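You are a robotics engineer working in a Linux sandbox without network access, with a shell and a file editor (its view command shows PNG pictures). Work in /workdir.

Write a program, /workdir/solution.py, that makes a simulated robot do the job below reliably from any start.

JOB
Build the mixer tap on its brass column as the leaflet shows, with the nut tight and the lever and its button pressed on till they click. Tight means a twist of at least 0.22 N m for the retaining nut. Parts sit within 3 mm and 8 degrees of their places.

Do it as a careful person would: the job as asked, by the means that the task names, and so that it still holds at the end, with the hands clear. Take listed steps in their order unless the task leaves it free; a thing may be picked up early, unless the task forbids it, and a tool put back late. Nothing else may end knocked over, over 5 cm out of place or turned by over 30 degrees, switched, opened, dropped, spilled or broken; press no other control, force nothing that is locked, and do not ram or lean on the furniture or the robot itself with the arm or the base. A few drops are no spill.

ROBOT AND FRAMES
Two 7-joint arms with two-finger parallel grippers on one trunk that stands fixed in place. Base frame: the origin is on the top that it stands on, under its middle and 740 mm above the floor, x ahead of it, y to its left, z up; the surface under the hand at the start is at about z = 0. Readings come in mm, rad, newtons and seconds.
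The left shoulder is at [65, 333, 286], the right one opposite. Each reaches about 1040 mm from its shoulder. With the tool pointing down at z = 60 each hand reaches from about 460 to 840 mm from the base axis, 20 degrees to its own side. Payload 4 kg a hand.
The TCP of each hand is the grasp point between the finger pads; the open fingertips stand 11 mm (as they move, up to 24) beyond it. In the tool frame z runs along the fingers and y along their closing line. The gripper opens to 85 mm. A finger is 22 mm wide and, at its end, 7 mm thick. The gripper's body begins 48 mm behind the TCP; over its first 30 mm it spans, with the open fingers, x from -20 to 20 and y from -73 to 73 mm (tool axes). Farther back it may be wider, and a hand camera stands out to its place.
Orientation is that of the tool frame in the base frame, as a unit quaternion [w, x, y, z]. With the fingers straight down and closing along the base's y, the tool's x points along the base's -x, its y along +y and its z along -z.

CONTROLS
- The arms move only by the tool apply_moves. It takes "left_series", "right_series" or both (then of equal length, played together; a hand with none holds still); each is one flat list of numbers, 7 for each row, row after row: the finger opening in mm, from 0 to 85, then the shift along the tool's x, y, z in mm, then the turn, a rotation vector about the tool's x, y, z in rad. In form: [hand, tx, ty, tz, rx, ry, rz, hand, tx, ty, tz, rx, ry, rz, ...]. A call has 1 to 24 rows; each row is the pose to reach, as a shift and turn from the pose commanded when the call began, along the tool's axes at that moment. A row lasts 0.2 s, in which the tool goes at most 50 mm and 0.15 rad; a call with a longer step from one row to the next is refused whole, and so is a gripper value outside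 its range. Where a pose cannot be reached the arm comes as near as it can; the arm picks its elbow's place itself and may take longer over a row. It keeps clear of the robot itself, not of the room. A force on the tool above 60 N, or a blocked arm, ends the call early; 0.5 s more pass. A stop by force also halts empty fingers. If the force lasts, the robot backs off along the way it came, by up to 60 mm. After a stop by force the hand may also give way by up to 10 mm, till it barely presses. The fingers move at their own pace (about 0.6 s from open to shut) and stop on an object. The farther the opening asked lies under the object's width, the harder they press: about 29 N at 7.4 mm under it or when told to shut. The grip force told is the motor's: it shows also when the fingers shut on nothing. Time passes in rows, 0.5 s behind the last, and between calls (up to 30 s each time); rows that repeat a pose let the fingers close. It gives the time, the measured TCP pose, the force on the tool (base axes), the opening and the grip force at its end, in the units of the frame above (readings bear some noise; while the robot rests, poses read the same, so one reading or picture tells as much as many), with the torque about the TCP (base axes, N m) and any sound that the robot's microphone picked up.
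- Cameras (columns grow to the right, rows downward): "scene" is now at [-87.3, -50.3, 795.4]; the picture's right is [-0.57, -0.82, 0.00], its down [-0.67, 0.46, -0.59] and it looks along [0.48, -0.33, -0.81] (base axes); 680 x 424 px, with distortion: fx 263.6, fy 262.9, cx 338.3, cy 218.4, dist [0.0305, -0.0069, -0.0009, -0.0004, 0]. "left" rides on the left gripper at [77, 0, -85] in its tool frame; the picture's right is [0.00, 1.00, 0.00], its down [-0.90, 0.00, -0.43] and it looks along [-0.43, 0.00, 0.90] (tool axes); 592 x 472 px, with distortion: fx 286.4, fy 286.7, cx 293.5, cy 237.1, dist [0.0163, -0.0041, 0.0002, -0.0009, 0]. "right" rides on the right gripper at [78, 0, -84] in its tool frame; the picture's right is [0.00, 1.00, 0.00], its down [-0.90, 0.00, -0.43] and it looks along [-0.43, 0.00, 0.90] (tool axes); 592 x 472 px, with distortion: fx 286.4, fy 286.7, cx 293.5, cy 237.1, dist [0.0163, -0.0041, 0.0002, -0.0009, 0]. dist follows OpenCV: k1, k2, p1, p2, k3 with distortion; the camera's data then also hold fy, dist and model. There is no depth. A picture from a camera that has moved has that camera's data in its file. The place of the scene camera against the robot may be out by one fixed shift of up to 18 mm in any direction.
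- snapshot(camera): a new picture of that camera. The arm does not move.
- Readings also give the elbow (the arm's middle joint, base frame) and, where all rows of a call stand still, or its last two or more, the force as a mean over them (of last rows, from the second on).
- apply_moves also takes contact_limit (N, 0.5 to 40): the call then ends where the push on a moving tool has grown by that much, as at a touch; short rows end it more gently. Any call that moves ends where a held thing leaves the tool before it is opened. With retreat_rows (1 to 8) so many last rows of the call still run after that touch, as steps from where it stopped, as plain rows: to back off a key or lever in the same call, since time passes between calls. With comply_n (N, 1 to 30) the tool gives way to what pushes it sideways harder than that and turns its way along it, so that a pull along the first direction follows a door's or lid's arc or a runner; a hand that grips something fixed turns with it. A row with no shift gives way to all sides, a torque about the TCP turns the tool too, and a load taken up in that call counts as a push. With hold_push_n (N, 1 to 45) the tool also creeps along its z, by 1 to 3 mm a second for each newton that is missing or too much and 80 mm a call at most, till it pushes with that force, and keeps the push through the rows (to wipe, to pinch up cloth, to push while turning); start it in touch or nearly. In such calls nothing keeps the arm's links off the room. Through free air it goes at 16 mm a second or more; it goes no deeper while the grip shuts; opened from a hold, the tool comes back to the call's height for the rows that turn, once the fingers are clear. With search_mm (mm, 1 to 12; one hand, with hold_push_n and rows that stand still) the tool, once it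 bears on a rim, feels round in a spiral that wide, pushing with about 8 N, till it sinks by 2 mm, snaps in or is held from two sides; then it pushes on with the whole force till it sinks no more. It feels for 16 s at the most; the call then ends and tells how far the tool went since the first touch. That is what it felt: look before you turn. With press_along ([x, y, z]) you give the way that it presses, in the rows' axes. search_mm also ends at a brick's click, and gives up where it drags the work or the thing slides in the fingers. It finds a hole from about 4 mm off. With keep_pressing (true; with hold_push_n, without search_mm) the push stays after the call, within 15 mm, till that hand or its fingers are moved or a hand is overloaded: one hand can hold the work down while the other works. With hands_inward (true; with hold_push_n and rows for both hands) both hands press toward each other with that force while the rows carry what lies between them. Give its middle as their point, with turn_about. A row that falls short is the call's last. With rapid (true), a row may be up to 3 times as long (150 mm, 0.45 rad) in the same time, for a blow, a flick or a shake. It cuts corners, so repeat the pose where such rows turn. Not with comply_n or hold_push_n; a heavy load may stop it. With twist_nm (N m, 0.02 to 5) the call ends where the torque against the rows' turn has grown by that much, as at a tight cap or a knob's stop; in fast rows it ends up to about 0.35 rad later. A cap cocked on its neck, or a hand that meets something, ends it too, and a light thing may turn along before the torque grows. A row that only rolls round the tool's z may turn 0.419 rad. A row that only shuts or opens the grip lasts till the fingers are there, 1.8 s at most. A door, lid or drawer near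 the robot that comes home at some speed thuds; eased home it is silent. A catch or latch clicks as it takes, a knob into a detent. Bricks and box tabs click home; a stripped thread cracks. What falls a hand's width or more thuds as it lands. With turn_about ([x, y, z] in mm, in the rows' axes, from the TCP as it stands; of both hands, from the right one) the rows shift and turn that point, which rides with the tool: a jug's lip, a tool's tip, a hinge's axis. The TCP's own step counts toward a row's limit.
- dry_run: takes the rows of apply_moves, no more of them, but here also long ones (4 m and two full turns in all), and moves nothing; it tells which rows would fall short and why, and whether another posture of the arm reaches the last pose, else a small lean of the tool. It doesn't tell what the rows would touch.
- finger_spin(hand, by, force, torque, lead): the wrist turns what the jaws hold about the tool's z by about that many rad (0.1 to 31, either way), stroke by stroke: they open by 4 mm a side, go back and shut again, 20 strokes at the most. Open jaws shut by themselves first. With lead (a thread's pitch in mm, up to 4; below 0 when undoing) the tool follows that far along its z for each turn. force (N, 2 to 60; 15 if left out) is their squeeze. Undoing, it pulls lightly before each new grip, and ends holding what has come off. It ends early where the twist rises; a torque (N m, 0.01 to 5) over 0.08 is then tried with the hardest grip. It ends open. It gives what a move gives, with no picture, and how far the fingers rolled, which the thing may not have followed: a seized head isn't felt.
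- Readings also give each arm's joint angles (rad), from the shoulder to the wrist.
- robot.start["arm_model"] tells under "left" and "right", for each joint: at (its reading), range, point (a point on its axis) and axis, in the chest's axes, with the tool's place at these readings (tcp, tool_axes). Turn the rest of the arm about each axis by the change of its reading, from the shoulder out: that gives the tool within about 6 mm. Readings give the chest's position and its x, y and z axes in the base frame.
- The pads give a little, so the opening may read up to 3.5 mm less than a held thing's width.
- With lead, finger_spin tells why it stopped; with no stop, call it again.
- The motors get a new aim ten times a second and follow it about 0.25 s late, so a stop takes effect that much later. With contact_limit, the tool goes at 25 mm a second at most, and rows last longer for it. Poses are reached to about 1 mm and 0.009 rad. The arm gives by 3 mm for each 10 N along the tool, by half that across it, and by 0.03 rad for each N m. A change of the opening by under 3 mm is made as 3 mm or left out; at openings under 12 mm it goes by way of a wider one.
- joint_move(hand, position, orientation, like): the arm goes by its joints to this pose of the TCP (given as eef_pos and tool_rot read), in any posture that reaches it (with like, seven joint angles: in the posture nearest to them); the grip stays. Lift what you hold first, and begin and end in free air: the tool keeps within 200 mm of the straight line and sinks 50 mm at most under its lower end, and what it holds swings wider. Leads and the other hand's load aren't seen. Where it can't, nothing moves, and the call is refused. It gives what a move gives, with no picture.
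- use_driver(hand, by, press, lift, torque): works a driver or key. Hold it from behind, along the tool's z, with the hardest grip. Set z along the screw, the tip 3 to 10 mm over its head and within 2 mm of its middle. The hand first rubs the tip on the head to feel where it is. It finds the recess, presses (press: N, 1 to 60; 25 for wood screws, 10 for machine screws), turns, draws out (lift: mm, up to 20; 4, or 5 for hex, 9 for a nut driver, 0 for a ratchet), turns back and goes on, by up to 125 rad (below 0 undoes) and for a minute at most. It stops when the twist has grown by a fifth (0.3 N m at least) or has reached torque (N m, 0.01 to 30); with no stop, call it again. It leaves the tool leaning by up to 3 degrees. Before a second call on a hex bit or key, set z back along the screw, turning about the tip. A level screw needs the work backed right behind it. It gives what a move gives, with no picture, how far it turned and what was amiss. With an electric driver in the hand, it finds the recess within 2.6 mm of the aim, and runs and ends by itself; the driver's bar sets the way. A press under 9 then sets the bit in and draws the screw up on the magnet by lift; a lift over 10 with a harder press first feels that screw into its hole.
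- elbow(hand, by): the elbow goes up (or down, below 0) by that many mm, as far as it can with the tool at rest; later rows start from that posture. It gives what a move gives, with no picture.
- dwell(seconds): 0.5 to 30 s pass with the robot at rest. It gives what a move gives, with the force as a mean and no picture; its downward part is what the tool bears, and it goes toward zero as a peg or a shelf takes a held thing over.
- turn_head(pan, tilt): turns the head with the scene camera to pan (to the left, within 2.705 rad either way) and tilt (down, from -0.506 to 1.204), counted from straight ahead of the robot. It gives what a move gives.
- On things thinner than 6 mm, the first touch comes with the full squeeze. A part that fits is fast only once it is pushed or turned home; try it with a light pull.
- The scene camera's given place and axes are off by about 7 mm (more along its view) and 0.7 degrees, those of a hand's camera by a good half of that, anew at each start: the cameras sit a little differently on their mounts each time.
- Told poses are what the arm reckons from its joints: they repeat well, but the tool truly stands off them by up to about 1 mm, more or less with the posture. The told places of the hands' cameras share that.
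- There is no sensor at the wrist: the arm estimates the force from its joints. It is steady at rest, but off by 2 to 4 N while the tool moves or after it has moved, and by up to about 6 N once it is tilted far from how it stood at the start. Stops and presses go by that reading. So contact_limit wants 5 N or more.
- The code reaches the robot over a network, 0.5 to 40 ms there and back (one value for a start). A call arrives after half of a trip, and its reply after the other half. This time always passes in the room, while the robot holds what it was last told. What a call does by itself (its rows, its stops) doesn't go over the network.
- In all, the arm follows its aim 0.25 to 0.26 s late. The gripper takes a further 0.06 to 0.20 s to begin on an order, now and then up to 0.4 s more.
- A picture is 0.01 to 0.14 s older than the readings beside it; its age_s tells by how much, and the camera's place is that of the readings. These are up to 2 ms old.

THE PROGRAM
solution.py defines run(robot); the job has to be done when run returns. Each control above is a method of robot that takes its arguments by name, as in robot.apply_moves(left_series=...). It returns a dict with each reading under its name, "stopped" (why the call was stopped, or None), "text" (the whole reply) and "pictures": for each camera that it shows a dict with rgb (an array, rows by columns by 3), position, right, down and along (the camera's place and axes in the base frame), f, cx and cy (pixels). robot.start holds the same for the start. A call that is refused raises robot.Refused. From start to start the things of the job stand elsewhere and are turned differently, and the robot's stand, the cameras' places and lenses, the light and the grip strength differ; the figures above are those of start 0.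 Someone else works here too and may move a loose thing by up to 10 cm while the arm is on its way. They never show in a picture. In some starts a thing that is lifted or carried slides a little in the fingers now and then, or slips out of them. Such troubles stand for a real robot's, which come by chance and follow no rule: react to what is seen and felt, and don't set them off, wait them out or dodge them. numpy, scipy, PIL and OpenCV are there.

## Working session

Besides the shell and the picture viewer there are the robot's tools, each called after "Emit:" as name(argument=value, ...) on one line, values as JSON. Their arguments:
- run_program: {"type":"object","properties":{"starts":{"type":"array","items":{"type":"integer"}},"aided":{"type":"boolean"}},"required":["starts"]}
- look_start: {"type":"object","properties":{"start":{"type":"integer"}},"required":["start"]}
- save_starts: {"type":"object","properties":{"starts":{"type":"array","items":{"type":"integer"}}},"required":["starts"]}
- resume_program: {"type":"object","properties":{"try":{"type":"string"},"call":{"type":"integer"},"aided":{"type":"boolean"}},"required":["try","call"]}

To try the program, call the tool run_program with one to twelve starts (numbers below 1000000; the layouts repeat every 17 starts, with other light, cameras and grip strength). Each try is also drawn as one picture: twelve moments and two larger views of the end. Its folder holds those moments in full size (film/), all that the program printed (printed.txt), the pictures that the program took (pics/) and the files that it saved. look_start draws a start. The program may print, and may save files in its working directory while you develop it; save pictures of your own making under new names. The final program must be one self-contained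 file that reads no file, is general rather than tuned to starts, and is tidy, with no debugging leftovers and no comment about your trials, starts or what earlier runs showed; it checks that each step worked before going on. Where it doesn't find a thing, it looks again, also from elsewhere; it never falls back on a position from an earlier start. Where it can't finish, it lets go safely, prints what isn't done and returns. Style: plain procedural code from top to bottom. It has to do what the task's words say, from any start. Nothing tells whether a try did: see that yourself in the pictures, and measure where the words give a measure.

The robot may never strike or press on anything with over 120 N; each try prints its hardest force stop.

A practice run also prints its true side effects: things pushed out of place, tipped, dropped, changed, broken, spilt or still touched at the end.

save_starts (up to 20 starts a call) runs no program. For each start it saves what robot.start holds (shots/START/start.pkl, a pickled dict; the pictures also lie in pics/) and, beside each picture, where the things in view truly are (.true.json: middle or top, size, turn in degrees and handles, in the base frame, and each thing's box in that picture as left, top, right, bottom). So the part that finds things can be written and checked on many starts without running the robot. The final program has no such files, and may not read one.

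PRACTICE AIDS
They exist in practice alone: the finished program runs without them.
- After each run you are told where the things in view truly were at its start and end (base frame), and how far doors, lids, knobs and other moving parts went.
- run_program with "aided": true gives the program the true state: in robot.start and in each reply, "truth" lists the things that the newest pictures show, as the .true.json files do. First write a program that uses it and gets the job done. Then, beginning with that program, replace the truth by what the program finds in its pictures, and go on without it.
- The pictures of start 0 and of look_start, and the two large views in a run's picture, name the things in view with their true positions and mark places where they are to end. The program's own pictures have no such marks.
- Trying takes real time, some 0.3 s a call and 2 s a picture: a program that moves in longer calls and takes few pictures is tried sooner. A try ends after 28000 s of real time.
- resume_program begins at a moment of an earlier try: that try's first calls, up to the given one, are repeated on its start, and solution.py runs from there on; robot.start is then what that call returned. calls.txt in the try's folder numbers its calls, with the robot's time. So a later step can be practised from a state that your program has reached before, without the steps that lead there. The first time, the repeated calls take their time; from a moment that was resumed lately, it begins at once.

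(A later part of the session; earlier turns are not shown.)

```bash
cd /workdir && cat src/a_head.py src/b_arm.py src/c_move.py
```

```text
"""Builds the mixer tap on its brass column. Lengths are in mm, angles in rad, forces in N."""
from functools import lru_cache
from itertools import islice, product
from operator import itemgetter

import cv2
import numpy as np
from scipy.spatial.transform import Rotation

HANDS = ("left", "right")
UP = np.array([0.0, 0.0, 1.0])
WRIST = 309.5                   # from the wrist's middle to the TCP
UPPER_ARM, FOREARM = 420.8, 314.3
FIRST = itemgetter(0)           # options and findings are tuples that begin with their cost or score

state = {}                      # the robot, its last reply and all that has been found out


class Trouble(Exception):
    """A step did not work out."""


class Missing(Trouble):
    """A part is nowhere to be seen."""


class View(dict):
    """A picture and its camera's data; it is hashable so that what is worked out from it can be kept for a while."""
    __hash__ = object.__hash__


# ---------------------------------------------------------------- geometry

def turn(vector):
    return Rotation.from_rotvec(np.asarray(vector, float)).as_matrix()


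def rotvec(matrix):
    return Rotation.from_matrix(matrix).as_rotvec()


def unit(vector):
    return np.asarray(vector, float) / np.linalg.norm(vector)


def wrap(angle):
    return (angle + np.pi) % (2 * np.pi) - np.pi


def heading(angle):
    return np.array([np.cos(angle), np.sin(angle), 0.0])


def bearing(vector):
    return float(np.arctan2(vector[1], vector[0]))


def tilt_of(axes):
    return float(np.arccos(np.clip(axes[2, 2], -1, 1)))


def compose(outer, inner):
    """A pose (position and axes) given within another one."""
    return outer[0] + outer[1] @ inner[0], outer[1] @ inner[1]


def inverse(frame):
    return -frame[1].T @ frame[0], frame[1].T


def raised(frame, height):
    return frame[0] + height * UP, frame[1]


def backed(tool, distance):
    return tool[0] - distance * tool[1][:, 2], tool[1]


def down(yaw, lean=0.0):
    """Tool axes with the fingers down and the camera toward yaw; lean tips the wrist toward the camera."""
    return turn(yaw * UP) @ turn([0, lean, 0]) @ np.diag([1.0, -1.0, -1.0])


# ---------------------------------------------------------------- the arms

def pose(hand):
    w, x, y, z = state["reply"][hand + "_tool_rot"]
    return np.array(state["reply"][hand + "_eef_pos"], float), Rotation.from_quat([x, y, z, w]).as_matrix()


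def joints(hand):
    return np.array(state["reply"][hand + "_joint angles"], float)


def shoulder(hand):
    base = state["model"][hand]["point"][0]
    return np.array([base[0], base[1], 0.0]) + state["chest"]


def fingertip(opening):
    """How far the fingertips stand beyond the TCP."""
    return float(np.interp(opening, [0, 25, 45, 65, 85], [24.1, 23.9, 21.7, 17.6, 10.8]))


def forward(hand, angles):
    """Tool position and axes, and the joints' points and axes, for seven joint angles."""
    model = state["model"][hand]
    steps = Rotation.from_rotvec(np.array(model["axis"]) * (angles - model["at"])[:, None]).as_matrix()
    axes, shift, points, directions = np.eye(3), state["chest"], [], []
    for point, axis, step in zip(np.array(model["point"]), np.array(model["axis"]), steps):
        points.append(axes @ point + shift)
        directions.append(axes @ axis)
        axes = axes @ step
        shift = points[-1] - axes @ point
    tool = axes @ np.array(model["tool_axes"]).T
    return axes @ model["tcp"] + shift, tool, np.array(points), np.array(directions)


def nudged(hand, angles, tool, free):
    """Joint angles that come nearer to a tool pose by a turn of the free joints, and how far off the tool was."""
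    tcp, axes, points, directions = forward(hand, angles)
    error = np.concatenate([(tool[0] - tcp) / 300, rotvec(tool[1] @ axes.T)])
    slope = np.vstack([np.cross(directions, tcp - points).T / 300, directions.T]) * free
    step = np.linalg.solve(slope.T @ slope + 1e-4 * np.eye(7), slope.T @ error)
    return angles + step / max(1.0, np.abs(step).max() / 0.5), np.linalg.norm(error)


def posture(hand, position, axes):
    """Joint angles with the elbow straight above the line from shoulder to wrist, or None if out of reach."""
    reach = position - WRIST * axes[:, 2] - shoulder(hand)
    span = np.linalg.norm(reach)
    if not 252 < span < 715:
        return None
    side = 1 if hand == "right" else -1
    bend = np.arccos((span ** 2 - UPPER_ARM ** 2 - FOREARM ** 2) / (2 * UPPER_ARM * FOREARM))
    pitch = np.arccos(reach[2] / span) - np.arcsin(FOREARM * np.sin(bend) / span)
    roll = wrap(bearing(axes[:, 0]) - bearing(reach))
    angles = np.array([side * bearing(reach), pitch, 0, bend, 0, np.pi - pitch - bend, side * roll])
    limits = np.array(state["model"][hand]["range"])
    for _ in range(25):
        angles, error = nudged(hand, angles, (position, axes), [1, 1, 0, 1, 1, 1, 1])
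        if error < 2e-3:
            angles = wrap(angles)
            return angles if ((angles > limits[:, 0] + 0.03) & (angles < limits[:, 1] - 0.03)).all() else None
    return None


def elbow_way(hand, poses):
    """Where the elbow will be at these poses, which the arm follows with the least turn of its joints."""
    angles, places = joints(hand), []
    for tool in poses:
        for _ in range(2):
            angles = nudged(hand, angles, tool, np.ones(7))[0]
        places.append(forward(hand, angles)[2][3])
    return np.array(places)

def call(name, **arguments):
    """Uses one control of the robot and keeps its reply."""
    try:
        reply = getattr(state["robot"], name)(**arguments)
    except state["robot"].Refused as refusal:
        raise Trouble("%s was refused: %s" % (name, refusal))
    if "t" in reply:
        state["reply"] = reply
    if "snap" in str(reply.get("heard")):
        state["clicks"] += 1
    trace(name, reply) #DBG
    return reply


def series(hand, start, poses, opening):
    """The rows that take the tool from a start through these poses."""
    position, axes = start
    rows, twist = [], np.zeros(3)
    for row_position, row_axes in poses:
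        short = rotvec(axes.T @ row_axes)
        long = short - 2 * np.pi * short / max(np.linalg.norm(short), 1e-9)
        twist = long if np.linalg.norm(long - twist) < np.linalg.norm(short - twist) else short
        rows.append([opening, *(axes.T @ (row_position - position)), *twist])
    return {hand + "_series": [float(number) for row in rows for number in row]}


def follow(hand, poses, opening=None, **options):
    """Plays a list of tool poses, in as many calls as it takes. Returns why it was stopped, or None."""
    if opening is not None:
        state["opening"][hand] = opening
    start = pose(hand)
    for first in range(0, len(poses), 20):
        chunk = poses[first:first + 20]
        reply = call("apply_moves", **series(hand, start, chunk, state["opening"][hand]), **options)
        if reply["stopped"]:
            return reply["stopped"]
        start = chunk[-1]
    return None


def line(start, end, step=35.0):
    """Poses along the straight way from one pose to another, a row apart."""
    twist = rotvec(start[1].T @ end[1])
    count = int(np.ceil(max(np.linalg.norm(end[0] - start[0]) / step, np.linalg.norm(twist) / 0.13, 1)))
    return [(start[0] + (end[0] - start[0]) * part, start[1] @ turn(twist * part))
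            for part in np.arange(1, count + 1) / count]


def go(hand, poses, opening=None):
    """Follows poses on which nothing is to be met."""
    stop = follow(hand, poses, opening)
    if stop:
        raise Trouble("the %s arm was stopped on its way: %s" % (hand, stop))


def settle(hand, position, axes):
    """Asks for a pose until the arm has truly come to it."""
    for _ in range(3):
        here, tool = pose(hand)
        if np.linalg.norm(here - position) < 0.4 and np.linalg.norm(rotvec(axes @ tool.T)) < 0.006:
            return
        go(hand, line((here, tool), (position, axes), 10) + [(position, axes)])


def set_opening(hand, opening):
    follow(hand, [pose(hand)] * 3, opening)
    return state["reply"][hand + "_width"]


def reposture(hand, position, axes):
    """Goes to a pose by the joints, ending with the elbow up."""
    x, y, z, w = Rotation.from_matrix(axes).as_quat()
    angles = posture(hand, position, axes)
    if angles is None:
        raise Trouble("the %s arm cannot reach %s" % (hand, np.round(position)))
    call("joint_move", hand=hand, position=position.tolist(), orientation=[w, x, y, z], like=angles.tolist())


def polar(hand, position, axes):
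    """A pose as wrist place (from the shoulder), roll against the arm's plane, and the remaining lean."""
    reach = position - WRIST * axes[:, 2] - shoulder(hand)
    lean = np.cross(-UP, axes[:, 2])
    lean = lean * np.arccos(np.clip(-axes[2, 2], -1, 1)) / max(np.linalg.norm(lean), 1e-9)
    yaw = bearing((turn(-lean) @ axes)[:, 0])
    return reach, wrap(yaw - bearing(reach)), turn(-yaw * UP) @ lean


def swing(hand, start, end):
    """Poses from start to end that keep the wrist off the shoulder and the last joint off its stop."""
    (reach0, roll0, lean0), (reach1, roll1, lean1) = polar(hand, *start), polar(hand, *end)
    if np.linalg.norm(start[0] - pose(hand)[0]) < 400 and abs(roll0) > 2.2:
        told = joints(hand)[6] * (1 if hand == "right" else -1)
        roll0 = told + wrap(roll0 - told) if abs(told) > 1.6 else roll0
    radius0, radius1 = np.hypot(*reach0[:2]), np.hypot(*reach1[:2])
    dense = []
    for part in np.linspace(0, 1, 300):
        azimuth = bearing(reach0) + part * (bearing(reach1) - bearing(reach0))
        chord = reach0 + part * (reach1 - reach0)
        radius = max(chord @ heading(azimuth), min(radius0 + part * (radius1 - radius0), 300))
        yaw = azimuth + roll0 + part * (roll1 - roll0)
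        axes = turn(yaw * UP) @ turn(lean0 + part * (lean1 - lean0)) @ down(0)
        dense.append((shoulder(hand) + radius * heading(azimuth) + chord[2] * UP + WRIST * axes[:, 2], axes))
    poses, last = [], dense[0]
    for here in dense[1:-1]:
        if np.linalg.norm(here[0] - last[0]) > 32 or np.linalg.norm(rotvec(last[1].T @ here[1])) > 0.115:
            poses.append(here)
            last = here
    return poses + [end]


def in_reach(hand, poses):
    """Asks the robot whether the arm can follow these poses from where it is."""
    picks = np.unique(np.linspace(0, len(poses) - 1, 24).round().astype(int))
    try:
        reply = call("dry_run", **series(hand, pose(hand), [poses[i] for i in picks], state["opening"][hand]))
    except Trouble:
        dbg('REFUSED') #DBG
        return False
    if "fall short" in reply["text"]: dbg(reply['text'][:200]) #DBG
    return "fall short" not in reply["text"]
```

```bash
cd /workdir && cat src/j_grasp.py src/k_handle.py
```

```text
# ---------------------------------------------------------------- choosing a grip

HOVER = 75.0                    # how far from its grip the hand stops to look again


def grips(name):
    """Tool poses in the part's frame that hold it well, each with a cost."""
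    width, low = PARTS[name]["grip"]
    found = []
    if name == "spout":
        along = unit(TUBE[1] - TUBE[0])
        rolls, leans = np.arange(-1.2, 1.21, 0.2), (-0.2, 0, 0.2, 0.4, 0.6)
        for far, roll, lean, yaw in product((20, 35, 50, 65), rolls, leans, (np.pi, 0)):
            axes = turn(along * roll) @ turn([0, -lean, 0]) @ down(yaw)
            position = TUBE[0] + along * far - axes[:, 2] * (fingertip(width) - 13)
            up, _, ahead = (np.array([-27, 0, 42]) - position - axes @ CAMERA_PLACE) @ axes @ turn([0, -CAMERA_TILT, 0])
            found.append((abs(far - 25) / 25 + 6 * (yaw == 0) + 2 * (up > 0.8 * ahead), (position, axes)))
        return found
    yaws = {"cartridge": np.arange(4) * np.pi / 2,
            "lever": np.add.outer([0, np.pi], np.arange(-0.5, 0.6, 0.25)).ravel()}.get(name, np.arange(24) * np.pi / 12)
    for yaw, lean in product(yaws, np.arange(-0.8, 0.81, 0.1)):
        axes, aside = down(yaw, lean), np.clip(15 * lean, -6, 6)
        tips = UP * (low + (11 - abs(aside)) * abs(np.sin(lean))) - axes[:, 0] * aside
        found.append((abs(np.sin(yaw)) * (name == "lever"), (tips - axes[:, 2] * fingertip(width), axes)))
    return found


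def approach_opening(name, width):
    return width + (16.0 if name == "spout" else 12.0)


def way_cost(hand, way, balls, with_tap):
    """What it costs the tool to come along these poses, from the last to the first: in strain, tilt and nearness."""
    cost = strain(hand, *way[0]) + 0.5 * min(strain(hand, *way[-1]), 20) + 4 * tilt_of(-way[0][1])
    if not np.isfinite(cost) or (balls_at(balls, way[:1])[0, :, 2] - balls[:, 3]).min() < 0:
        return np.inf
    room = clearance(balls, way, with_tap)
    return cost + max(14 - room, 0) / 3 if room > 1 else np.inf


def can_follow(hand, way):
    """Whether the arm reaches both ends of a way with its elbow up."""
    angles = [posture(hand, *tool) for tool in (way[0], way[-1])]
    return all(each is not None and abs(each[6]) < 2.9 for each in angles)


def way_to(tool):
    """The poses by which the hand comes to a grip, from the last to the first."""
    way = [backed(tool, distance) for distance in (0, 20, 45, HOVER)]
    return way + [raised(way[-1], height) for height in (30, 70)]


def crowding(gap, balls, way):
    """What it costs to come so near to other loose things."""
    room = gap(balls_at(balls, way), balls[:, 3]).min(axis=0)
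    return np.clip(8 - room, 0, 20).sum() / 25 + np.clip(8 - room.min(), 0, 12) / 3


def ways_in(name, lying, candidates, balls, pitch):
    """Cost, hand, grip and way for each of these grips that a hand can come to, the cheapest first."""
    gap = clutter(state["views"], lying[0], part_balls(name, lying), pitch)
    options = []
    for hand, (cost, grip) in product(state["column"], candidates):
        way = way_to(compose(lying, grip))
        cost += way_cost(hand, way, balls, True)
        if np.isfinite(cost):
            cost += crowding(gap, balls, way) + max(8 - clearance(part_balls(name, inverse(grip)), way[1:]), 0)
            cost += 5 * (1 - in_the_open(way[3][0] + way[3][1] @ CAMERA_PLACE, landmarks(name, lying)).mean())
            cost += sum(likeness_cost(tool, way[0]) for other, tool in state["bad grips"] if other == hand)
            options.append((cost, hand, grip, way))
    return sorted(options, key=FIRST)


def choose_grip(name, lying, goals, height):
    """The cheapest hand, grip and goal, or None. The part is to come down to one of its goals from this height."""
    balls = hand_balls(approach_opening(name, PARTS[name]["grip"][0]))
    best = (np.inf, None)
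    for cost, hand, grip, way in ways_in(name, lying, grips(name), balls, 3):
        if cost > best[0]:
            break
        ways = [([raised(compose(goal, grip), part * height) for part in (0, 0.3, 1)], goal) for goal in goals[hand]]
        ends = [(cost + way_cost(hand, end, balls, False), end, goal) for end, goal in ways]
        for total, end, goal in sorted(ends, key=FIRST)[:3]:
            if total < best[0] and can_follow(hand, way) and can_follow(hand, end):
                best = (total, (hand, grip, goal))
    state['dbg_cost'] = best[0] #DBG
    return best[1]


def likeness_cost(bad, tool):
    """What it costs to be like a grip that has failed: in the whole pose, or just in the wrist's place."""
    alike = np.linalg.norm(bad[0] - tool[0]) < 12 and np.linalg.norm(rotvec(bad[1].T @ tool[1])) < 0.45
    return 5 * alike + 1 * (np.linalg.norm(backed(bad, WRIST)[0] - backed(tool, WRIST)[0]) < 50)


def seats(name, height):
    """For each hand, the poses that the part may have on the column."""
    yaws = [0] if name in KEYED else np.arange(16) * np.pi / 8
    return {hand: [(column + height * UP, turn(yaw * UP) @ state["front"]) for yaw in yaws]
            for hand, column in state["column"].items()}


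def spout_gap(balls):
    """How far these balls lie, seen from above, from the line that the tube of the mounted spout takes."""
    x, y, _ = ((balls[:, :3] - state["plate"]) @ state["front"]).T
    return (np.hypot(x - np.clip(x, 40, 161), y) - balls[:, 3]).min()


def bench_room():
    """Points on the handy part of the bench, and how far round each of them it is bare."""
    points = ground((150, 480), (state["plate"][1] - 480, state["plate"][1] + 480), 10, 4)
    bare_bench = np.all([seen_empty(state["views"], points + height * UP) for height in (0, 18, 36)], axis=0)
    bare_bench &= (gaps(points + 70 * UP) > 30) & (gaps(points) > 5)
    return points, 10 * cv2.distanceTransform(np.pad(bare_bench, 1).astype(np.uint8), cv2.DIST_L2, 5)[1:-1, 1:-1]


def free_places(name):
    """For each hand, poses in which the part can stand on a bare piece of the bench, handy for the next grip."""
    points, room = bench_room()
    tilts = [np.eye(3)]
    if name == "spout":         # one that is let go half rolled over falls upright
        tilts = [turn([0, SPOUT_TIP, 0]) @ turn([roll, 0, 0]) for roll in (-0.5, 0, 0.5)]
    places = {hand: [] for hand in state["column"]}
    for hand, yaw in product(places, np.arange(12) * np.pi / 6):
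        options = []
        for place in points[::3, ::3][room[::3, ::3] > 35] * [1, 1, 0]:
            balls = part_balls(name, (place, turn(yaw * UP)))
            cells = np.clip(np.round((balls[:, :2] - points[0, 0, :2]) / 10).astype(int), 0, np.array(room.shape) - 1)
            spare = (room[cells[:, 0], cells[:, 1]] - balls[:, 3]).min()
            toward = shoulder(hand) - place
            awry = abs(wrap(yaw - bearing(toward))) * (name in KEYED)
            if spare > 12 and awry < 2.1 and (name == "spout" or spout_gap(balls) > 55):
                options.append((abs(np.hypot(*toward[:2]) - 340) / 40 + max(50 - spare, 0) / 10, place))
        if options:
            _, place = min(options, key=FIRST)
            places[hand] += [(place + UP * 26 * np.hypot(*tilt[2, :2]), turn(yaw * UP) @ tilt) for tilt in tilts]
    return places


# ---------------------------------------------------------------- handling a part
# A hold is the part's pose in the tool's frame.

def hub_outline(eye):
    """The top face of the spout's hub, and its lower opening as it is seen through it."""
    opening = circle(23.3, 0, (0.3, 0.5, 1), count=96)
    through = opening[:, :2] + (eye[:2] - opening[:, :2]) * 42 / eye[2]
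    face = [circle(22.5, 42, np.negative(GREYER)), circle(26.7, 42, GREYER)]
    return np.vstack(face + [opening[np.hypot(*through.T) < 21]])


def slid(hold, numbers):
    """The spout's hold after it has slid forward and up, tipped between the pads and spun about its tube."""
    ahead = unit(np.cross([0, 1, 0], hold[1][:, 2]))
    shift = numbers[0] * ahead + numbers[1] * np.cross(ahead, [0, 1, 0])
    tip, spin = turn([0, numbers[2], 0]), turn(numbers[3] * unit(TUBE[1] - TUBE[0]))
    pads = UP * (fingertip(PARTS["spout"]["grip"][0]) - 13)
    return compose((pads + shift - tip @ pads, tip), compose(hold, (TUBE[0] - spin @ TUBE[0], spin)))


def sight_hub():
    """The spout's hold as a picture of its hub shows it; unchanged if the hub cannot be made out."""
    hold, view = state["held"]["pose"], look(state["held"]["hand"])
    tag('held', 'spout') #DBG
    numbers, met = fit([view], hub_outline, lambda values, _: (*compose(view["tool"], slid(hold, values)), None),
                       np.zeros(4), (20, 12, 8, 5, 3, 2, 2), (5, 5, 0.15, 0.15))
    dbg('  hub', np.round(numbers[:2], 1), np.round(np.degrees(numbers[2:]), 1), round(met, 2)) #DBG
    return slid(hold, numbers) if met > 0.25 else hold


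def look_again(name, hand, grip, lying, view):
    """Brings the open hand near to its grip and measures the part once more. Gives the part's pose."""
    state["bad grips"].append((hand, compose(lying, grip)))
    travel(hand, *backed(compose(lying, grip), HOVER), approach_opening(name, PARTS[name]["grip"][0]))
    state["bad grips"].pop()
    hover = look(hand)
    tag('hover', name) #DBG
    state["views"].append(hover)
    position, axes, met = measure(name, [hover], *lying, lying_freedom(name))
    dbg(' hover', np.round(position - lying[0], 1), round(met, 2)) #DBG
    least, farthest = (0.18, 10) if name == "spout" else (0.3, 6)
    if met < least or np.linalg.norm(position - lying[0]) > farthest:
        doubt(name, lying[0], 0.5)
        raise Trouble("the %s is no longer where it was" % name)
    if name in ("foot ring", "glide ring") and (footness([view, hover], position) > 0) != (name == "foot ring"):
        doubt(name, state.pop("last seen")[0])
        raise Trouble("that ring is not the %s" % name)
    lying = measure(name, [view, hover], position, axes, lying_freedom(name), (3, 2))[:2]
    truth_lying(name, lying) #DBG
    return lying


def take(name, hand, grip, lying, width, leeway):
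    """Brings the fingers round the part, which they may miss by leeway, shuts them and lifts it."""
    aim = compose(lying, grip)
    stop = follow(hand, line(pose(hand), backed(aim, 45)) + line(backed(aim, 45), aim, 4), contact_limit=7)
    if stop and np.linalg.norm(pose(hand)[0] - aim[0]) > leeway:
        state["bad grips"].append((hand, aim))
        raise Trouble("a finger met something beside the %s" % name)
    if not stop:
        settle(hand, *aim)
    shut = set_opening(hand, 0)
    tool = pose(hand)
    dbg(' shut', shut) #DBG
    if abs(shut - width) > leeway + width / 40:
        set_opening(hand, approach_opening(name, width))
        state["bad grips"].append((hand, tool))
        state["upset"] |= shut > 3
        raise Trouble("the fingers did not close on the %s as they should" % name)
    hold = inverse(grip)
    hold = (hold[0] - tool[1].T @ (tool[0] - aim[0]) * [1, 0, 1], hold[1])
    state["held"] = {"hand": hand, "name": name, "pose": hold, "width": shut, "from": lying}
    truth_hold() #DBG
    doubt(None, lying[0])
    go(hand, line(tool, backed(tool, 20), 7) + line(backed(tool, 20), backed(tool, HOVER), 20))


def holding_at(goal, height=0.0):
    """The tool's pose with the held part this high over a goal."""
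    return compose(raised(goal, height), inverse(state["held"]["pose"]))


def carried():
    """The pose of the held part."""
    return compose(pose(state["held"]["hand"]), state["held"]["pose"])


def height_over(goal):
    return carried()[0][2] - goal[0][2]


def lost():
    """Whether the fingers no longer hold the part."""
    held = state["held"]
    return abs(state["reply"][held["hand"] + "_width"] - held["width"]) > 4


def lower(goal, height, force=7):
    """Lowers the held part slowly to this height over a goal. Gives whether it met something on the way."""
    stop = follow(state["held"]["hand"], line(holding_at(goal, height_over(goal)), holding_at(goal, height), 1.7),
                  contact_limit=force)
    if lost():
        raise Trouble("the %s slipped out" % state["held"]["name"])
    return bool(stop)


def feel(reach):
    """Presses the held part, which bears on an edge, straight down and lets it feel round for the way in."""
    hand = state["held"]["hand"]
    tool = pose(hand)
    follow(hand, [tool] * 4, hold_push_n=10, search_mm=reach, press_along=(-tool[1][2]).tolist())
    dbg('  feel', np.round(pose(hand)[0] - tool[0], 1), str(state['reply']['stopped'])[:90]) #DBG
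    if lost():
        raise Trouble("the %s slipped out" % state["held"]["name"])


def rise(hand, height):
    """Lifts the fingertips, and the underside of what they hold, to this height."""
    tool = pose(hand)
    climb = height + fingertip(state["opening"][hand]) + 8 - tool[0][2]
    if state["held"] and state["held"]["hand"] == hand:
        climb = max(climb, height - carried()[0][2])
    if climb > 0:
        clear = raised(tool, min(climb, 15))
        go(hand, line(tool, clear, 8) + line(clear, raised(tool, climb), 25))


def let_go(height, back=0):
    """Opens the fingers, draws them this far back and lifts their tips to this height."""
    held = state["held"]
    set_opening(held["hand"], approach_opening(held["name"], held["width"]))
    state["held"] = None
    if back:
        go(held["hand"], line(pose(held["hand"]), backed(pose(held["hand"]), back), 8))
    rise(held["hand"], height)


def set_down(goal):
    """Stands the held part on the bench."""
    hand = state["held"]["hand"]
    travel(hand, *holding_at(goal, 70))
    go(hand, line(pose(hand), holding_at(goal, 35)))
    lower(goal, -15)
    state["last seen"] = (carried()[0] * [1, 1, 0] + goal[0] * UP, goal[1])
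    state["doubts"] = [each for each in state["doubts"] if np.linalg.norm(each[1] - goal[0]) > 60]
    let_go(LOOSE_TOP, 60)
```

```bash
cd /workdir && cat src/k_turn.py
```

```text
# ---------------------------------------------------------------- standing a fallen part up

def pinches(name, axes):
    """The width at which a part with these axes can be held anyhow, and points and closing lines in its frame."""
    angles = np.arange(12) * np.pi / 12
    if name == "spout":
        along = unit(TUBE[1] - TUBE[0])
        return 21, [(TUBE[0] + far * along, turn(angle * along)[:, 1]) for far, angle in product((25, 50), angles)]
    if name == "lever" and abs(axes[2, 2]) < 0.5:
        return 28, [(14 * UP, UP)]
    if name == "lever":
        return 42, [(14 * UP, heading(np.pi / 2 + angle)) for angle in (-0.3, 0, 0.3)]
    height = {"cartridge": 20, "button": 9}.get(name, PARTS[name]["height"] / 2)
    width = 35 if name == "cartridge" else PARTS[name]["grip"][0]
    return width, [(height * UP, heading(bearing(axes[2]) + np.pi / 2 + angle)) for angle in angles]


def turning_grips(name, axes):
    """The width to be held, and tool poses in the frame of a part with these axes, each with a cost."""
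    (width, lines), found = pinches(name, axes), []
    for (point, across), side, lean, depth in product(lines, (1, -1), np.arange(-13, 14) * np.pi / 32, (1, 4, 9)):
        rising = abs(axes[2] @ across)
        if rising < (0.75 if name == "spout" else 0.2) or rising < 0.7 and tilt_of(axes) < 0.8:
            ahead = turn(lean * across) @ unit(across * (axes[2] @ across) - axes[2])
            tool = np.column_stack([np.cross(side * across, ahead), side * across, ahead])
            found.append((3 * lean ** 2 + 4 / depth, (point + ahead * (depth - fingertip(width)), tool)))
    return width, found


def turns_left(name, axes, before):
    """A cost for what remains to be done if a part that lay with the axes before is let go with these."""
    tilt = min(tilt_of(axes), np.pi - tilt_of(axes)) if name in RINGS else tilt_of(axes)
    falls_upright = {"cartridge": 0.06, "button": 0.06, "lever": 0.7 + 0.35 * axes[2, 0]}.get(name, 0.55)
    if tilt < falls_upright:
        return 5 * tilt
    if abs(tilt - np.pi / 2) < 0.06 and name not in RINGS + ("lever", "spout"):
        return 12 if tilt_of(before) > 2.2 else 30
    return 35 if np.linalg.norm(axes[2] - before[2]) < 0.1 and tilt > 1.4 else np.inf


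def releases(name, lying, grip, balls):
    """Cost and tool pose (before it is turned and moved to its place) for the two best ways to let a part go."""
    found, tilts = [], [(0, lean, 0) for lean in np.arange(-14, 15) * np.pi / 32]
    for tilt in tilts + [(roll, 0, 0) for roll in (-0.9, -0.6, -0.3, 0.3, 0.6, 0.9)]:
        tool = (np.zeros(3), down(0) @ turn(tilt))
        position, axes = compose(tool, inverse(grip))
        cost = turns_left(name, axes, lying[1])
        if np.isfinite(cost):
            height = max(sag(name, axes) - position[2], (balls[:, 3] - balls_at(balls, [tool])[0, :, 2]).max() + 0.5)
            middle = position + axes @ extent(name)[0]
            drop = height + position[2] - sag(name, axes) * (name != "lever")
            cost += 3 * np.sum(np.square(tilt)) + drop / (2 if name == "button" else 6)
            found.append((cost, (height * UP - middle * [1, 1, 0], tool[1])))
    return sorted(found, key=FIRST)[:2]


def choose_turn(name, lying):
    """The width, hand, grip and goal by which a fallen part comes nearest to upright."""
    width, candidates = turning_grips(name, lying[1])
    balls = hand_balls(approach_opening(name, width))
    points, room = bench_room()
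    gap = clutter(state["views"], points.mean(axis=(0, 1)), part_balls(name, lying), 12)
    spots = [(max(extent(name)[1] + 50 - spare, 0) / 8, place * [1, 1, 0])
             for place, spare in zip(points[::5, ::5].reshape(-1, 3), room[::5, ::5].ravel())
             if spout_gap(np.array([[*place, 0]])) > extent(name)[1] + 45 or name == "spout"]
    spots = sorted(spots, key=FIRST)[:30]
    options = [(cost + more, hand, grip, way, tool)
               for cost, hand, grip, way in ways_in(name, lying, candidates, balls, 6)
               for more, tool in releases(name, lying, grip, balls)]
    open_ways = ((cost, hand, grip, tool) for cost, hand, grip, way, tool in sorted(options, key=FIRST)
                 if can_follow(hand, [way[0], raised(way[3], 110)]))
    best = (np.inf, None)
    for cost, hand, grip, tool in islice(open_ways, 20):
        ends = [(cost + more + abs(np.hypot(*(place - shoulder(hand))[:2]) - 380) / 80,
                 compose((place, turn(yaw * UP)), tool))
                for (more, place), yaw in product(spots, np.arange(12) * np.pi / 6)]
        ends.sort(key=lambda each: each[0] + strain(hand, *each[1]) + strain(hand, *raised(each[1], 200)))
        for total, end in ends[:60]:
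            total += way_cost(hand, way_to(end), balls, True) + crowding(gap, balls, way_to(end))
            if total < best[0] and can_follow(hand, [end, raised(end, 200)]):
                best = (total, (width, hand, grip, compose(end, inverse(grip))))
    dbg(' turn cost', round(best[0], 1), len(options)) #DBG
    if best[1] is None:
        raise Trouble("no hand can take the %s where it has fallen" % name)
    return best[1]


def turn_up(name, lying, views):
    """Takes a part that has fallen over, and sets it down upright or on the way there."""
    width, hand, grip, goal = choose_turn(name, lying)
    dbg(' turn', hand, 'from', round(tilt_of(lying[1]), 2), 'to', round(tilt_of(goal[1]), 2), 'leans', round(tilt_of(-compose(lying, grip)[1]), 2), round(tilt_of(-compose(goal, grip)[1]), 2), np.round(goal[0])) #DBG
    state["bad grips"].append((hand, compose(lying, grip)))
    travel(hand, *backed(compose(lying, grip), HOVER), approach_opening(name, width))
    hover = look(hand)
    tag('turnhover', name) #DBG
    own_middle, reach = extent(name)
    middle = lying[0] + lying[1] @ own_middle
    _, position, axes = best_pose(name, views + [hover], middle, [lying[1]], 0.3)
    score = agreement(name, [hover], position[None], axes[None], middle, reach + 8)[0]
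    dbg(' turn hover', round(float(score), 2), np.round(position + axes @ own_middle - middle, 1)) #DBG
    if score < 0.15:
        raise Trouble("the %s is no longer where it was" % name)
    take(name, hand, grip, (lying[0] + position + axes @ own_middle - middle, lying[1]), width, 5)
    set_down(goal)


def study(name, place):
    """Pictures of a place from above and from all round."""
    reach, views = extent(name)[1], []
    points = np.array([place * [1, 1, 0] + (reach + 10) * heading(k * np.pi / 4) + 15 * UP for k in range(8)])
    for _ in range(4):
        view = look_at(points, 180 + 1.2 * reach, views)
        tag('study', name) #DBG
        views += [view] if view else []
    state["views"] += views
    return views


def stand_up(name, position, axes):
    """Like inspect, but looks from all round, and turns the part upright if it has fallen over."""
    lookalikes = [other for other in PARTS if other != name and PARTS[other]["tint"] == PARTS[name]["tint"]]
    for _ in range(7):
        place = position + axes @ extent(name)[0]
        views = study(name, place)
        if len(views) < 2:
            return None
        dbg(' study', name, np.round(place), len(LOG) - 4); truth_near(name, place) #DBG
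        lying = standing_pose(name, views, place)
        if lying:
            return lying, views[0]
        if any(standing_pose(other, views, place) for other in lookalikes):
            return None
        score, lying = fallen_pose(name, views, place, axes)
        if score < 0.38:
            return None
        if np.hypot(*(lying[0] + lying[1] @ extent(name)[0] - place)[:2]) > 20 + extent(name)[1] / 3:
            position, axes = lying
            continue
        if tilt_of(lying[1]) < 0.01 and lying[0][2] < 1 and name not in KEYED:
            return lying, views[0]
        turn_up(name, lying, views)
        position, axes = state.pop("last seen")
    return None


# ---------------------------------------------------------------- fetching a part

def locate(name):
    """The pose of a loose part and a view of it; the bench is looked over anew if need be."""
    last = state.pop("last seen", None)
    found = last and (stand_up if state["upset"] else inspect)(name, *last)
    if found:
        return found
    for height in (320, 250, 285, None):
        more = None
        for _ in range(5):
            known = leads(name, state["views"])
            if state["upset"] and state["views"] and not any(score > 0.45 for score, *_ in known):
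                more = blots(name) if more is None else more
                known += [each for each in more if not ruled_out(name, each[1])]
                dbg(' known', [(round(float(s), 2), np.round(p[:2])) for s, p, _ in sorted(known, key=lambda e: -e[0])[:6]]) #DBG
            if not known:
                break
            _, position, axes = max(known, key=FIRST)
            found = (stand_up if state["upset"] else inspect)(name, position, axes)
            if found:
                return found
            doubt(name, position)
        state["upset"] = True
        if height:
            survey(height)
    raise Missing("the %s was not found" % name)


def pick_up(name, goals, height):
    """Finds the part and takes it so that it can go to one of the goals. Gives that goal."""
    for _ in range(3):
        lying, view = locate(name)
        state["last seen"] = lying
        choice = choose_grip(name, lying, goals, height) if lying[1][2, 2] > 0.7 else None
        direct = choice is not None
        choice = choice or choose_grip(name, lying, free_places(name), 100)
        if choice is None:
            doubt(name, state.pop("last seen")[0])
            raise Trouble("no hand can take the %s where it lies" % name)
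        hand, grip, goal = choice
        dbg(' plan', hand, direct, round(state['dbg_cost'], 1), 'tilt', round(float(np.arccos(min(1, -compose(lying, grip)[1][2, 2]))), 2), np.round(grip[0])) #DBG
        lying = look_again(name, hand, grip, lying, view)
        take(name, hand, grip, lying, PARTS[name]["grip"][0], 5 if name == "spout" else 2)
        if direct:
            return goal
        set_down(goal)
    raise Trouble("the %s cannot be taken the right way round" % name)
```

```bash
cd /workdir && cat src/l_build.py src/m_start.py src/n_main.py
```

```text
# ---------------------------------------------------------------- building the tap

# The leaflet's steps: the part, the height of the tap when its turn comes, the height of its underside when it is on,
# and how much higher it may seem to come to rest (a part can sink in the fingers) without having caught on an edge.
STEPS = (("foot ring", 98, 20, 18), ("glide ring", 98, 32, 18), ("spout", 98, 40, 9), ("glide ring", 98, 82, 9),
         ("cartridge", 98, 82, 8), ("nut", 152, 95.5, 9), ("limiter ring", 152, 121, 4.5), ("dome", 152, 90, 12),
         ("lever", 152, 137.4, 7), ("button", 164.4, 160, 2.5))
DEEPEST = 53.0                  # a ring that is let go here slides down by itself; deeper, the knuckles meet the column


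def line_up_spout(goal, height):
    """Brings the hub upright over the column, by looking at it."""
    held = state["held"]
    for _ in range(3):
        before, held["pose"] = held["pose"], sight_hub()
        settle(held["hand"], *holding_at(goal, height))
        if np.linalg.norm(before[0] - held["pose"][0]) < 1.5:
            return


def spout_enters(goal, entry):
    """Lowers the spout over the column's top. Gives whether the hub came along, and did not tip up in the fingers."""
    if lower(goal, entry - 10):
        return False
    hub = compose(inverse(state["held"]["pose"]), sight_hub())
    dbg('  lag', round((hub[0] + 42 * hub[1][:, 2])[2] - 42, 1)) #DBG
    return (hub[0] + 42 * hub[1][:, 2])[2] < 42 + 4.5


def aims(name, goal):
    """Where to bring the part down, try after try, and how widely it may then feel round."""
    if name != "spout":
        return [(goal, 4), (goal, 7)]
    # A hub that catches on its tube's side still finds its way; on the far side it tips up and wedges.
    shifts = ((-0.4, 0, 0), (-1.4, 0, 0), (-0.9, 1.2, 0), (-0.9, -1.2, 0), (0.7, 0, 0))
    return [(compose(goal, (np.array(shift), turn([0, -0.013, 0]))), 3) for shift in shifts]


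def insert(name, goal, slack, slides):
    """Lowers the held part onto the tap, feeling its way where it catches. Gives whether it is on."""
    hand, entry, clicks = state["held"]["hand"], state["top"] - goal[0][2], state["clicks"]
    for aim, reach in aims(name, goal):
        aim = stress(name, aim) #DBG
        if name == "spout":
            line_up_spout(aim, entry + 14)
        settle(hand, *holding_at(aim, entry + 9))
        truth_hold() #DBG
        if name != "spout" or spout_enters(aim, entry):
            touched, before = lower(aim, 0 if slides else -8), np.inf
            dbg(' lowered', touched, round(height_over(goal), 1)) #DBG
            while touched and 2 < height_over(goal) < before - 1.5 and state["clicks"] == clicks:
                before = height_over(goal)
                feel(reach)
                dbg(' felt', round(height_over(goal), 1)) #DBG
                truth_hold() #DBG
            if height_over(goal) > slack: look(hand); tag('down', name) #DBG
            if state["clicks"] > clicks or (touched or slides) and height_over(goal) <= slack:
                return True
        rise(hand, state["top"] + 14)
    return False


def put_on(name, seat, slack):
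    """Takes the part and puts it on the tap."""
    slides = seat < DEEPEST and name != "spout"
    depth = DEEPEST if slides else seat
    entry = state["top"] - depth
    goal = pick_up(name, seats(name, depth), entry + 14)
    hand = state["held"]["hand"]
    maybe_drop(name) #DBG
    travel(hand, *holding_at(goal, entry + (26 if name == "spout" else 16)))
    if not insert(name, goal, slack, slides):
        raise Trouble("the %s does not go on" % name)
    let_go(max(state["top"], seat + PARTS[name]["height"]) + 12, 40 * (name == "spout"))
    look(hand); tag('left', name) #DBG


def over_tap(height, opening):
    """The handiest hand, and its upright pose with the fingertips at this height on the column's axis."""
    yaws = bearing(state["front"][:, 0]) + np.arange(8) * np.pi / 4
    options = [(strain(hand, column + UP * 200, down(yaw)) + 0.5 * state["parked"][hand], hand, column, down(yaw))
               for (hand, column), yaw in product(state["column"].items(), yaws)]
    _, hand, column, axes = min(options, key=FIRST)
    return hand, (column + UP * (height + fingertip(opening)), axes)


def tighten():
    """Screws the nut down till it is tight."""
    hand, tool = over_tap(103.5, 51)
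    travel(hand, *raised(tool, 65), 66)
    if follow(hand, line(pose(hand), tool, 4), contact_limit=8):
        raise Trouble("the fingers did not get round the nut")
    settle(hand, *tool)
    stops = 0
    for torque in (0.33, 0.33, 0.33, 0.33, 0.27, 0.27, 0.27):
        reply = call("finger_spin", hand=hand, by=12.0, force=20, torque=torque, lead=0 if stops else 1.5)
        dbg(' spin', reply['stopped'], reply.get('fingers rolled'), reply.get('strokes'), round(pose(hand)[0][2] - tool[0][2], 1), reply['text'][:0]) #DBG
        state["nut turned"] += reply.get("fingers rolled", 0)
        stops = stops + 1 if reply["stopped"] and "torque" in reply["stopped"] else 0
        if stops == 2:
            break
    state["opening"][hand] = 66
    set_opening(hand, 66)
    rise(hand, state["top"] + 12)
    if stops < 2:
        raise Trouble("the nut did not get tight")
    if state["nut turned"] < 4 * np.pi:
        raise Trouble("the nut binds before it is down")


def press_home(name, top, force, clicks):
    """Presses on the part with shut fingertips till it has clicked."""
    hand, tool = over_tap(top, 0)
    for push in (force, force + 10):
        if state["clicks"] > clicks:
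            return
        travel(hand, *raised(tool, 25), 0)
        set_opening(hand, 0)
        follow(hand, line(pose(hand), raised(tool, -8), 2.5), contact_limit=6)
        dbg(' touch', round(pose(hand)[0][2] - tool[0][2], 1), state['clicks']) #DBG
        follow(hand, [pose(hand)] * 12, hold_push_n=push)
        dbg(' pressed', round(pose(hand)[0][2] - tool[0][2], 1), state['clicks']) #DBG
        rise(hand, top + 20)
    if state["clicks"] == clicks:
        raise Trouble("the %s did not click" % name)


def spout_yaw():
    """By how much the mounted spout is turned from the front, as a picture of its tube shows."""
    tube = np.array([[100, 0, 85.0], [148, 0, 101.0]])

    def placed(numbers, seen):
        return state["column"][seen["camera"]], turn(numbers[0] * UP) @ state["front"], None

    for distance in (330, 380, 430):
        view = look_at(state["plate"] + np.linspace(*tube, 8) @ state["front"].T + 25 * UP, distance)
        if view:
            tag('yaw', 'spout') #DBG
            (yaw,), met = max((fit([view], lambda eye: flanks(eye, *tube, 9, GREYER, 20), placed, [guess], (5, 3, 2))
                               for guess in np.arange(-2, 2, 0.04)), key=itemgetter(1))
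            dbg(' spout yaw', round(np.degrees(yaw), 1), round(met, 2), [t['yaw'] for t in view['truth'] or [] if 'swivel' in t['name']]) #DBG
            if met > 0.35:
                return yaw
            state["poor eyes"].append(camera_pose(view)[0])
    raise Trouble("the tube of the mounted spout cannot be made out")


def swing_spout(yaw):
    """Takes the mounted spout by its tube, which is turned this far from the front, and swings it back."""
    options, angles = [], np.linspace(yaw, 0, 3 + int(abs(yaw) / 0.08))
    for (hand, column), side, lean in product(state["column"].items(), (0, np.pi), (-0.3, 0, 0.3)):
        grip = backed((np.array([130, 0, 84]), down(side, lean)), fingertip(21))
        arc = [compose((column, turn(angle * UP) @ state["front"]), grip) for angle in angles]
        cost = way_cost(hand, [arc[-1], raised(arc[-1], 65)], hand_balls(50), True) + strain(hand, *arc[0])
        if np.isfinite(cost) and can_follow(hand, arc):
            options.append((cost, hand, arc))
    if not options:
        raise Trouble("no hand can take the mounted spout")
    _, hand, arc = min(options, key=FIRST)
    travel(hand, *raised(arc[0], 65), 50)
    if not follow(hand, line(pose(hand), arc[0], 4), contact_limit=7):
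        set_opening(hand, 0)
        follow(hand, arc + [arc[-1]], contact_limit=15)
        set_opening(hand, 50)
    rise(hand, 142)


def straighten_spout():
    """Sees to it that the mounted spout points to the front."""
    for tolerance in (0.018, 0.03, 0.03, 0.03):
        yaw = spout_yaw()
        if abs(yaw) < tolerance:
            return
        swing_spout(yaw)
    raise Trouble("the spout does not point to the front")


def recover():
    """Lifts the hands and stands a held part on the bench. A part that was lost may have upset others."""
    held = state["held"]
    state["upset"] |= bool(held)
    if held and lost():
        state.update({"held": None, "views": [], "last seen": None})
    for hand in HANDS:
        if not state["parked"][hand]:
            tool = pose(hand)
            if tool[0][2] < 100 and not held:
                follow(hand, line(tool, backed(tool, HOVER), 15))
            rise(hand, state["top"] + 14)
    if state["held"]:
        hand, grip = held["hand"], inverse(held["pose"])
        balls = hand_balls(approach_opening(held["name"], held["width"]))
        goals = free_places(held["name"])[hand]
        costs = [way_cost(hand, [raised(compose(goal, grip), z) for z in (2, 40, 100)], balls, True) for goal in goals]
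        set_down(goals[np.argmin(costs)] if min(costs, default=np.inf) < np.inf else held["from"])


def keep_trying(tries, action, *arguments):
    """Does something; after a trouble it gets the hands clear and does it again."""
    for count in range(1, tries + 1):
        try:
            if count > 1:
                recover()
            return action(*arguments)
        except Trouble as trouble:
            if count == tries or isinstance(trouble, Missing):
                raise
            print("Trying again, since %s." % trouble)


def make_room():
    """Moves aside the parts that the spout would hang over, since a hand could hardly get them out from there."""
    for _ in range(6):
        if not state["views"]:
            survey(320)
        known = {name: leads(name, state["views"])[:2] for name, *_ in STEPS[3:]}
        suspects = [(score, name, frame) for name in known for score, *frame in known[name]
                    if score > 0.6 * known[name][0][0] and spout_gap(part_balls(name, frame)) < 28]
        dbg(' room', [(round(float(s), 2), n, np.round(f[0])) for s, n, f in suspects]) #DBG
        if not suspects:
            return
        _, name, frame = max(suspects, key=FIRST)
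        found = inspect(name, *frame)
        if found and spout_gap(part_balls(name, found[0])) < 32:
            state["last seen"] = found[0]
            set_down(pick_up(name, free_places(name), 100))
            state["views"] = []
        else:
            doubt(name, frame[0], 0.5)


def do_step(name, top, seat, slack):
    state.update({"top": top, "bad grips": [], "poor eyes": []})
    if name == "spout":
        keep_trying(8, make_room)
    state["last seen"], clicks = None, state["clicks"]
    keep_trying(12, put_on, name, seat, slack)
    state["built"].append(name)
    state["top"] = max(top, seat + PARTS[name]["height"])
    if name == "spout":
        keep_trying(3, straighten_spout)
    if name == "nut":
        keep_trying(3, tighten)
    if name == "lever":
        keep_trying(2, press_home, name, 165.5, 26, clicks)
    if name == "button":
        keep_trying(2, press_home, name, 175, 14, clicks)
    state["done"] += 1


# ---------------------------------------------------------------- getting ready

def find_plate():
    """Finds the plate in the first pictures or, failing that, in new ones."""
    views = [as_view(camera, picture) for camera, picture in state["reply"]["pictures"].items()]
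    score, middle, yaw = max((spot_plate(view) for view in views), key=FIRST)
    dbg('plate', round(score, 2), middle) #DBG
    for pan, tilt in product((0, -0.7, 0.7), (0.95, 0.7)):
        if score > 2.3:
            break
        for hand in HANDS:
            park(hand)
        call("turn_head", pan=pan, tilt=tilt)
        score, middle, yaw = max((spot_plate(look(camera)) for camera in ("scene",) + HANDS), key=FIRST)
    if score <= 2.3:
        raise Trouble("the plate with the column was not found")
    state["plate"], state["front"] = middle * [1, 1, 0], turn((yaw + np.pi) * UP)
    state["leaflet"] = leaflet_block(state["plate"] + 65 * heading(yaw), yaw, 260)


def plate_views(hand, poses):
    views = []
    for tool in poses:
        if can_follow(hand, [tool]):
            travel(hand, *tool, 85)
            call("dwell", seconds=0.5)
            views.append(look(hand))
            tag('cal') #DBG
    return views


def calibrate(hand):
    """Looks at the plate from all round, to learn the column's place and how this hand's camera sits."""
    middle, yaw = state["plate"], bearing(-state["front"][:, 0])
    azimuth = bearing(middle - shoulder(hand))
    views = plate_views(hand, [(middle + 200 * UP, down(azimuth + roll)) for roll in (-2.4, -0.8, 0.8, 2.4)])
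    state["offset"][hand] = told_offset(views)
    guesses = [middle] + [place for score, place, _ in map(spot_plate, views) if score > 1.5]
    guesses.append(np.median(guesses, axis=0))
    middle, yaw, mount, met = max((fit_plate(views, guess, yaw, np.zeros(6)) for guess in guesses), key=itemgetter(3))
    if met > 0.5:
        state["plate"] = middle
        views += plate_views(hand, [(middle + height * UP - back * heading(yaw), down(yaw, lean))
                                    for height, lean, back in ((135, 0, 0), (150, 0.45, 30), (150, -0.3, 60))])
        state["offset"][hand] = told_offset(views)
        middle, yaw, mount, met = fit_plate(views, middle, yaw, mount)
    dbg('cal', hand, len(views), np.round(middle, 1), round(met, 2), np.round(mount[:3], 1)) #DBG
    if met <= 0.5:
        raise Trouble("the %s camera does not show the plate's marks" % hand)
    state["mount"][hand], state["column"][hand] = mount, middle
    state["plate"], state["front"] = middle, turn((yaw + np.pi) * UP)
    return views


def get_ready(robot):
    cameras = HANDS + ("scene",)
    state.clear()
    state.update({"robot": robot, "reply": robot.start, "model": robot.start["arm_model"],
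                  "chest": np.array(robot.start["chest position"]), "opening": dict.fromkeys(HANDS, 85.0),
                  "parked": dict.fromkeys(HANDS, False), "held": None, "upset": False, "column": {}, "bench": {},
                  "mount": dict.fromkeys(cameras, np.zeros(6)), "offset": dict.fromkeys(cameras, np.zeros(3)),
                  "built": [], "top": STEPS[0][1], "clicks": 0, "nut turned": 0.0, "done": 0})
    find_plate()
    for hand in HANDS:
        park(hand)
    views = []
    for hand in HANDS:
        if np.hypot(*(state["plate"] - shoulder(hand))[:2]) < 620:
            views += calibrate(hand)
    state["leaflet"] = find_leaflet(views)
    survey(320)
    state["leaflet"] = find_leaflet(views + state["views"])


def leave():
    """Stands a part that is still held on the bench, and takes both hands well clear."""
    for action in [recover] + [lambda hand=hand: park(hand) for hand in HANDS]:
        try:
            action()
        except Trouble as trouble:
            print("While leaving, %s." % trouble)


def run(robot):
    try:
        get_ready(robot)
        for step in STEPS:
            dbg('==',step[0],'call',CALLS[0],'t',state['reply']['t'],'q3',state['q3']); state['q3']=0 #DBG
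            do_step(*step)
        keep_trying(3, straighten_spout)
        print("The tap is built.")
    except Trouble as trouble:
        print("Giving up, since %s." % trouble)
        print("Not done: %s." % ", ".join([name for name, *_ in STEPS[state["done"]:]] or ["the last check"]))
    leave()
```

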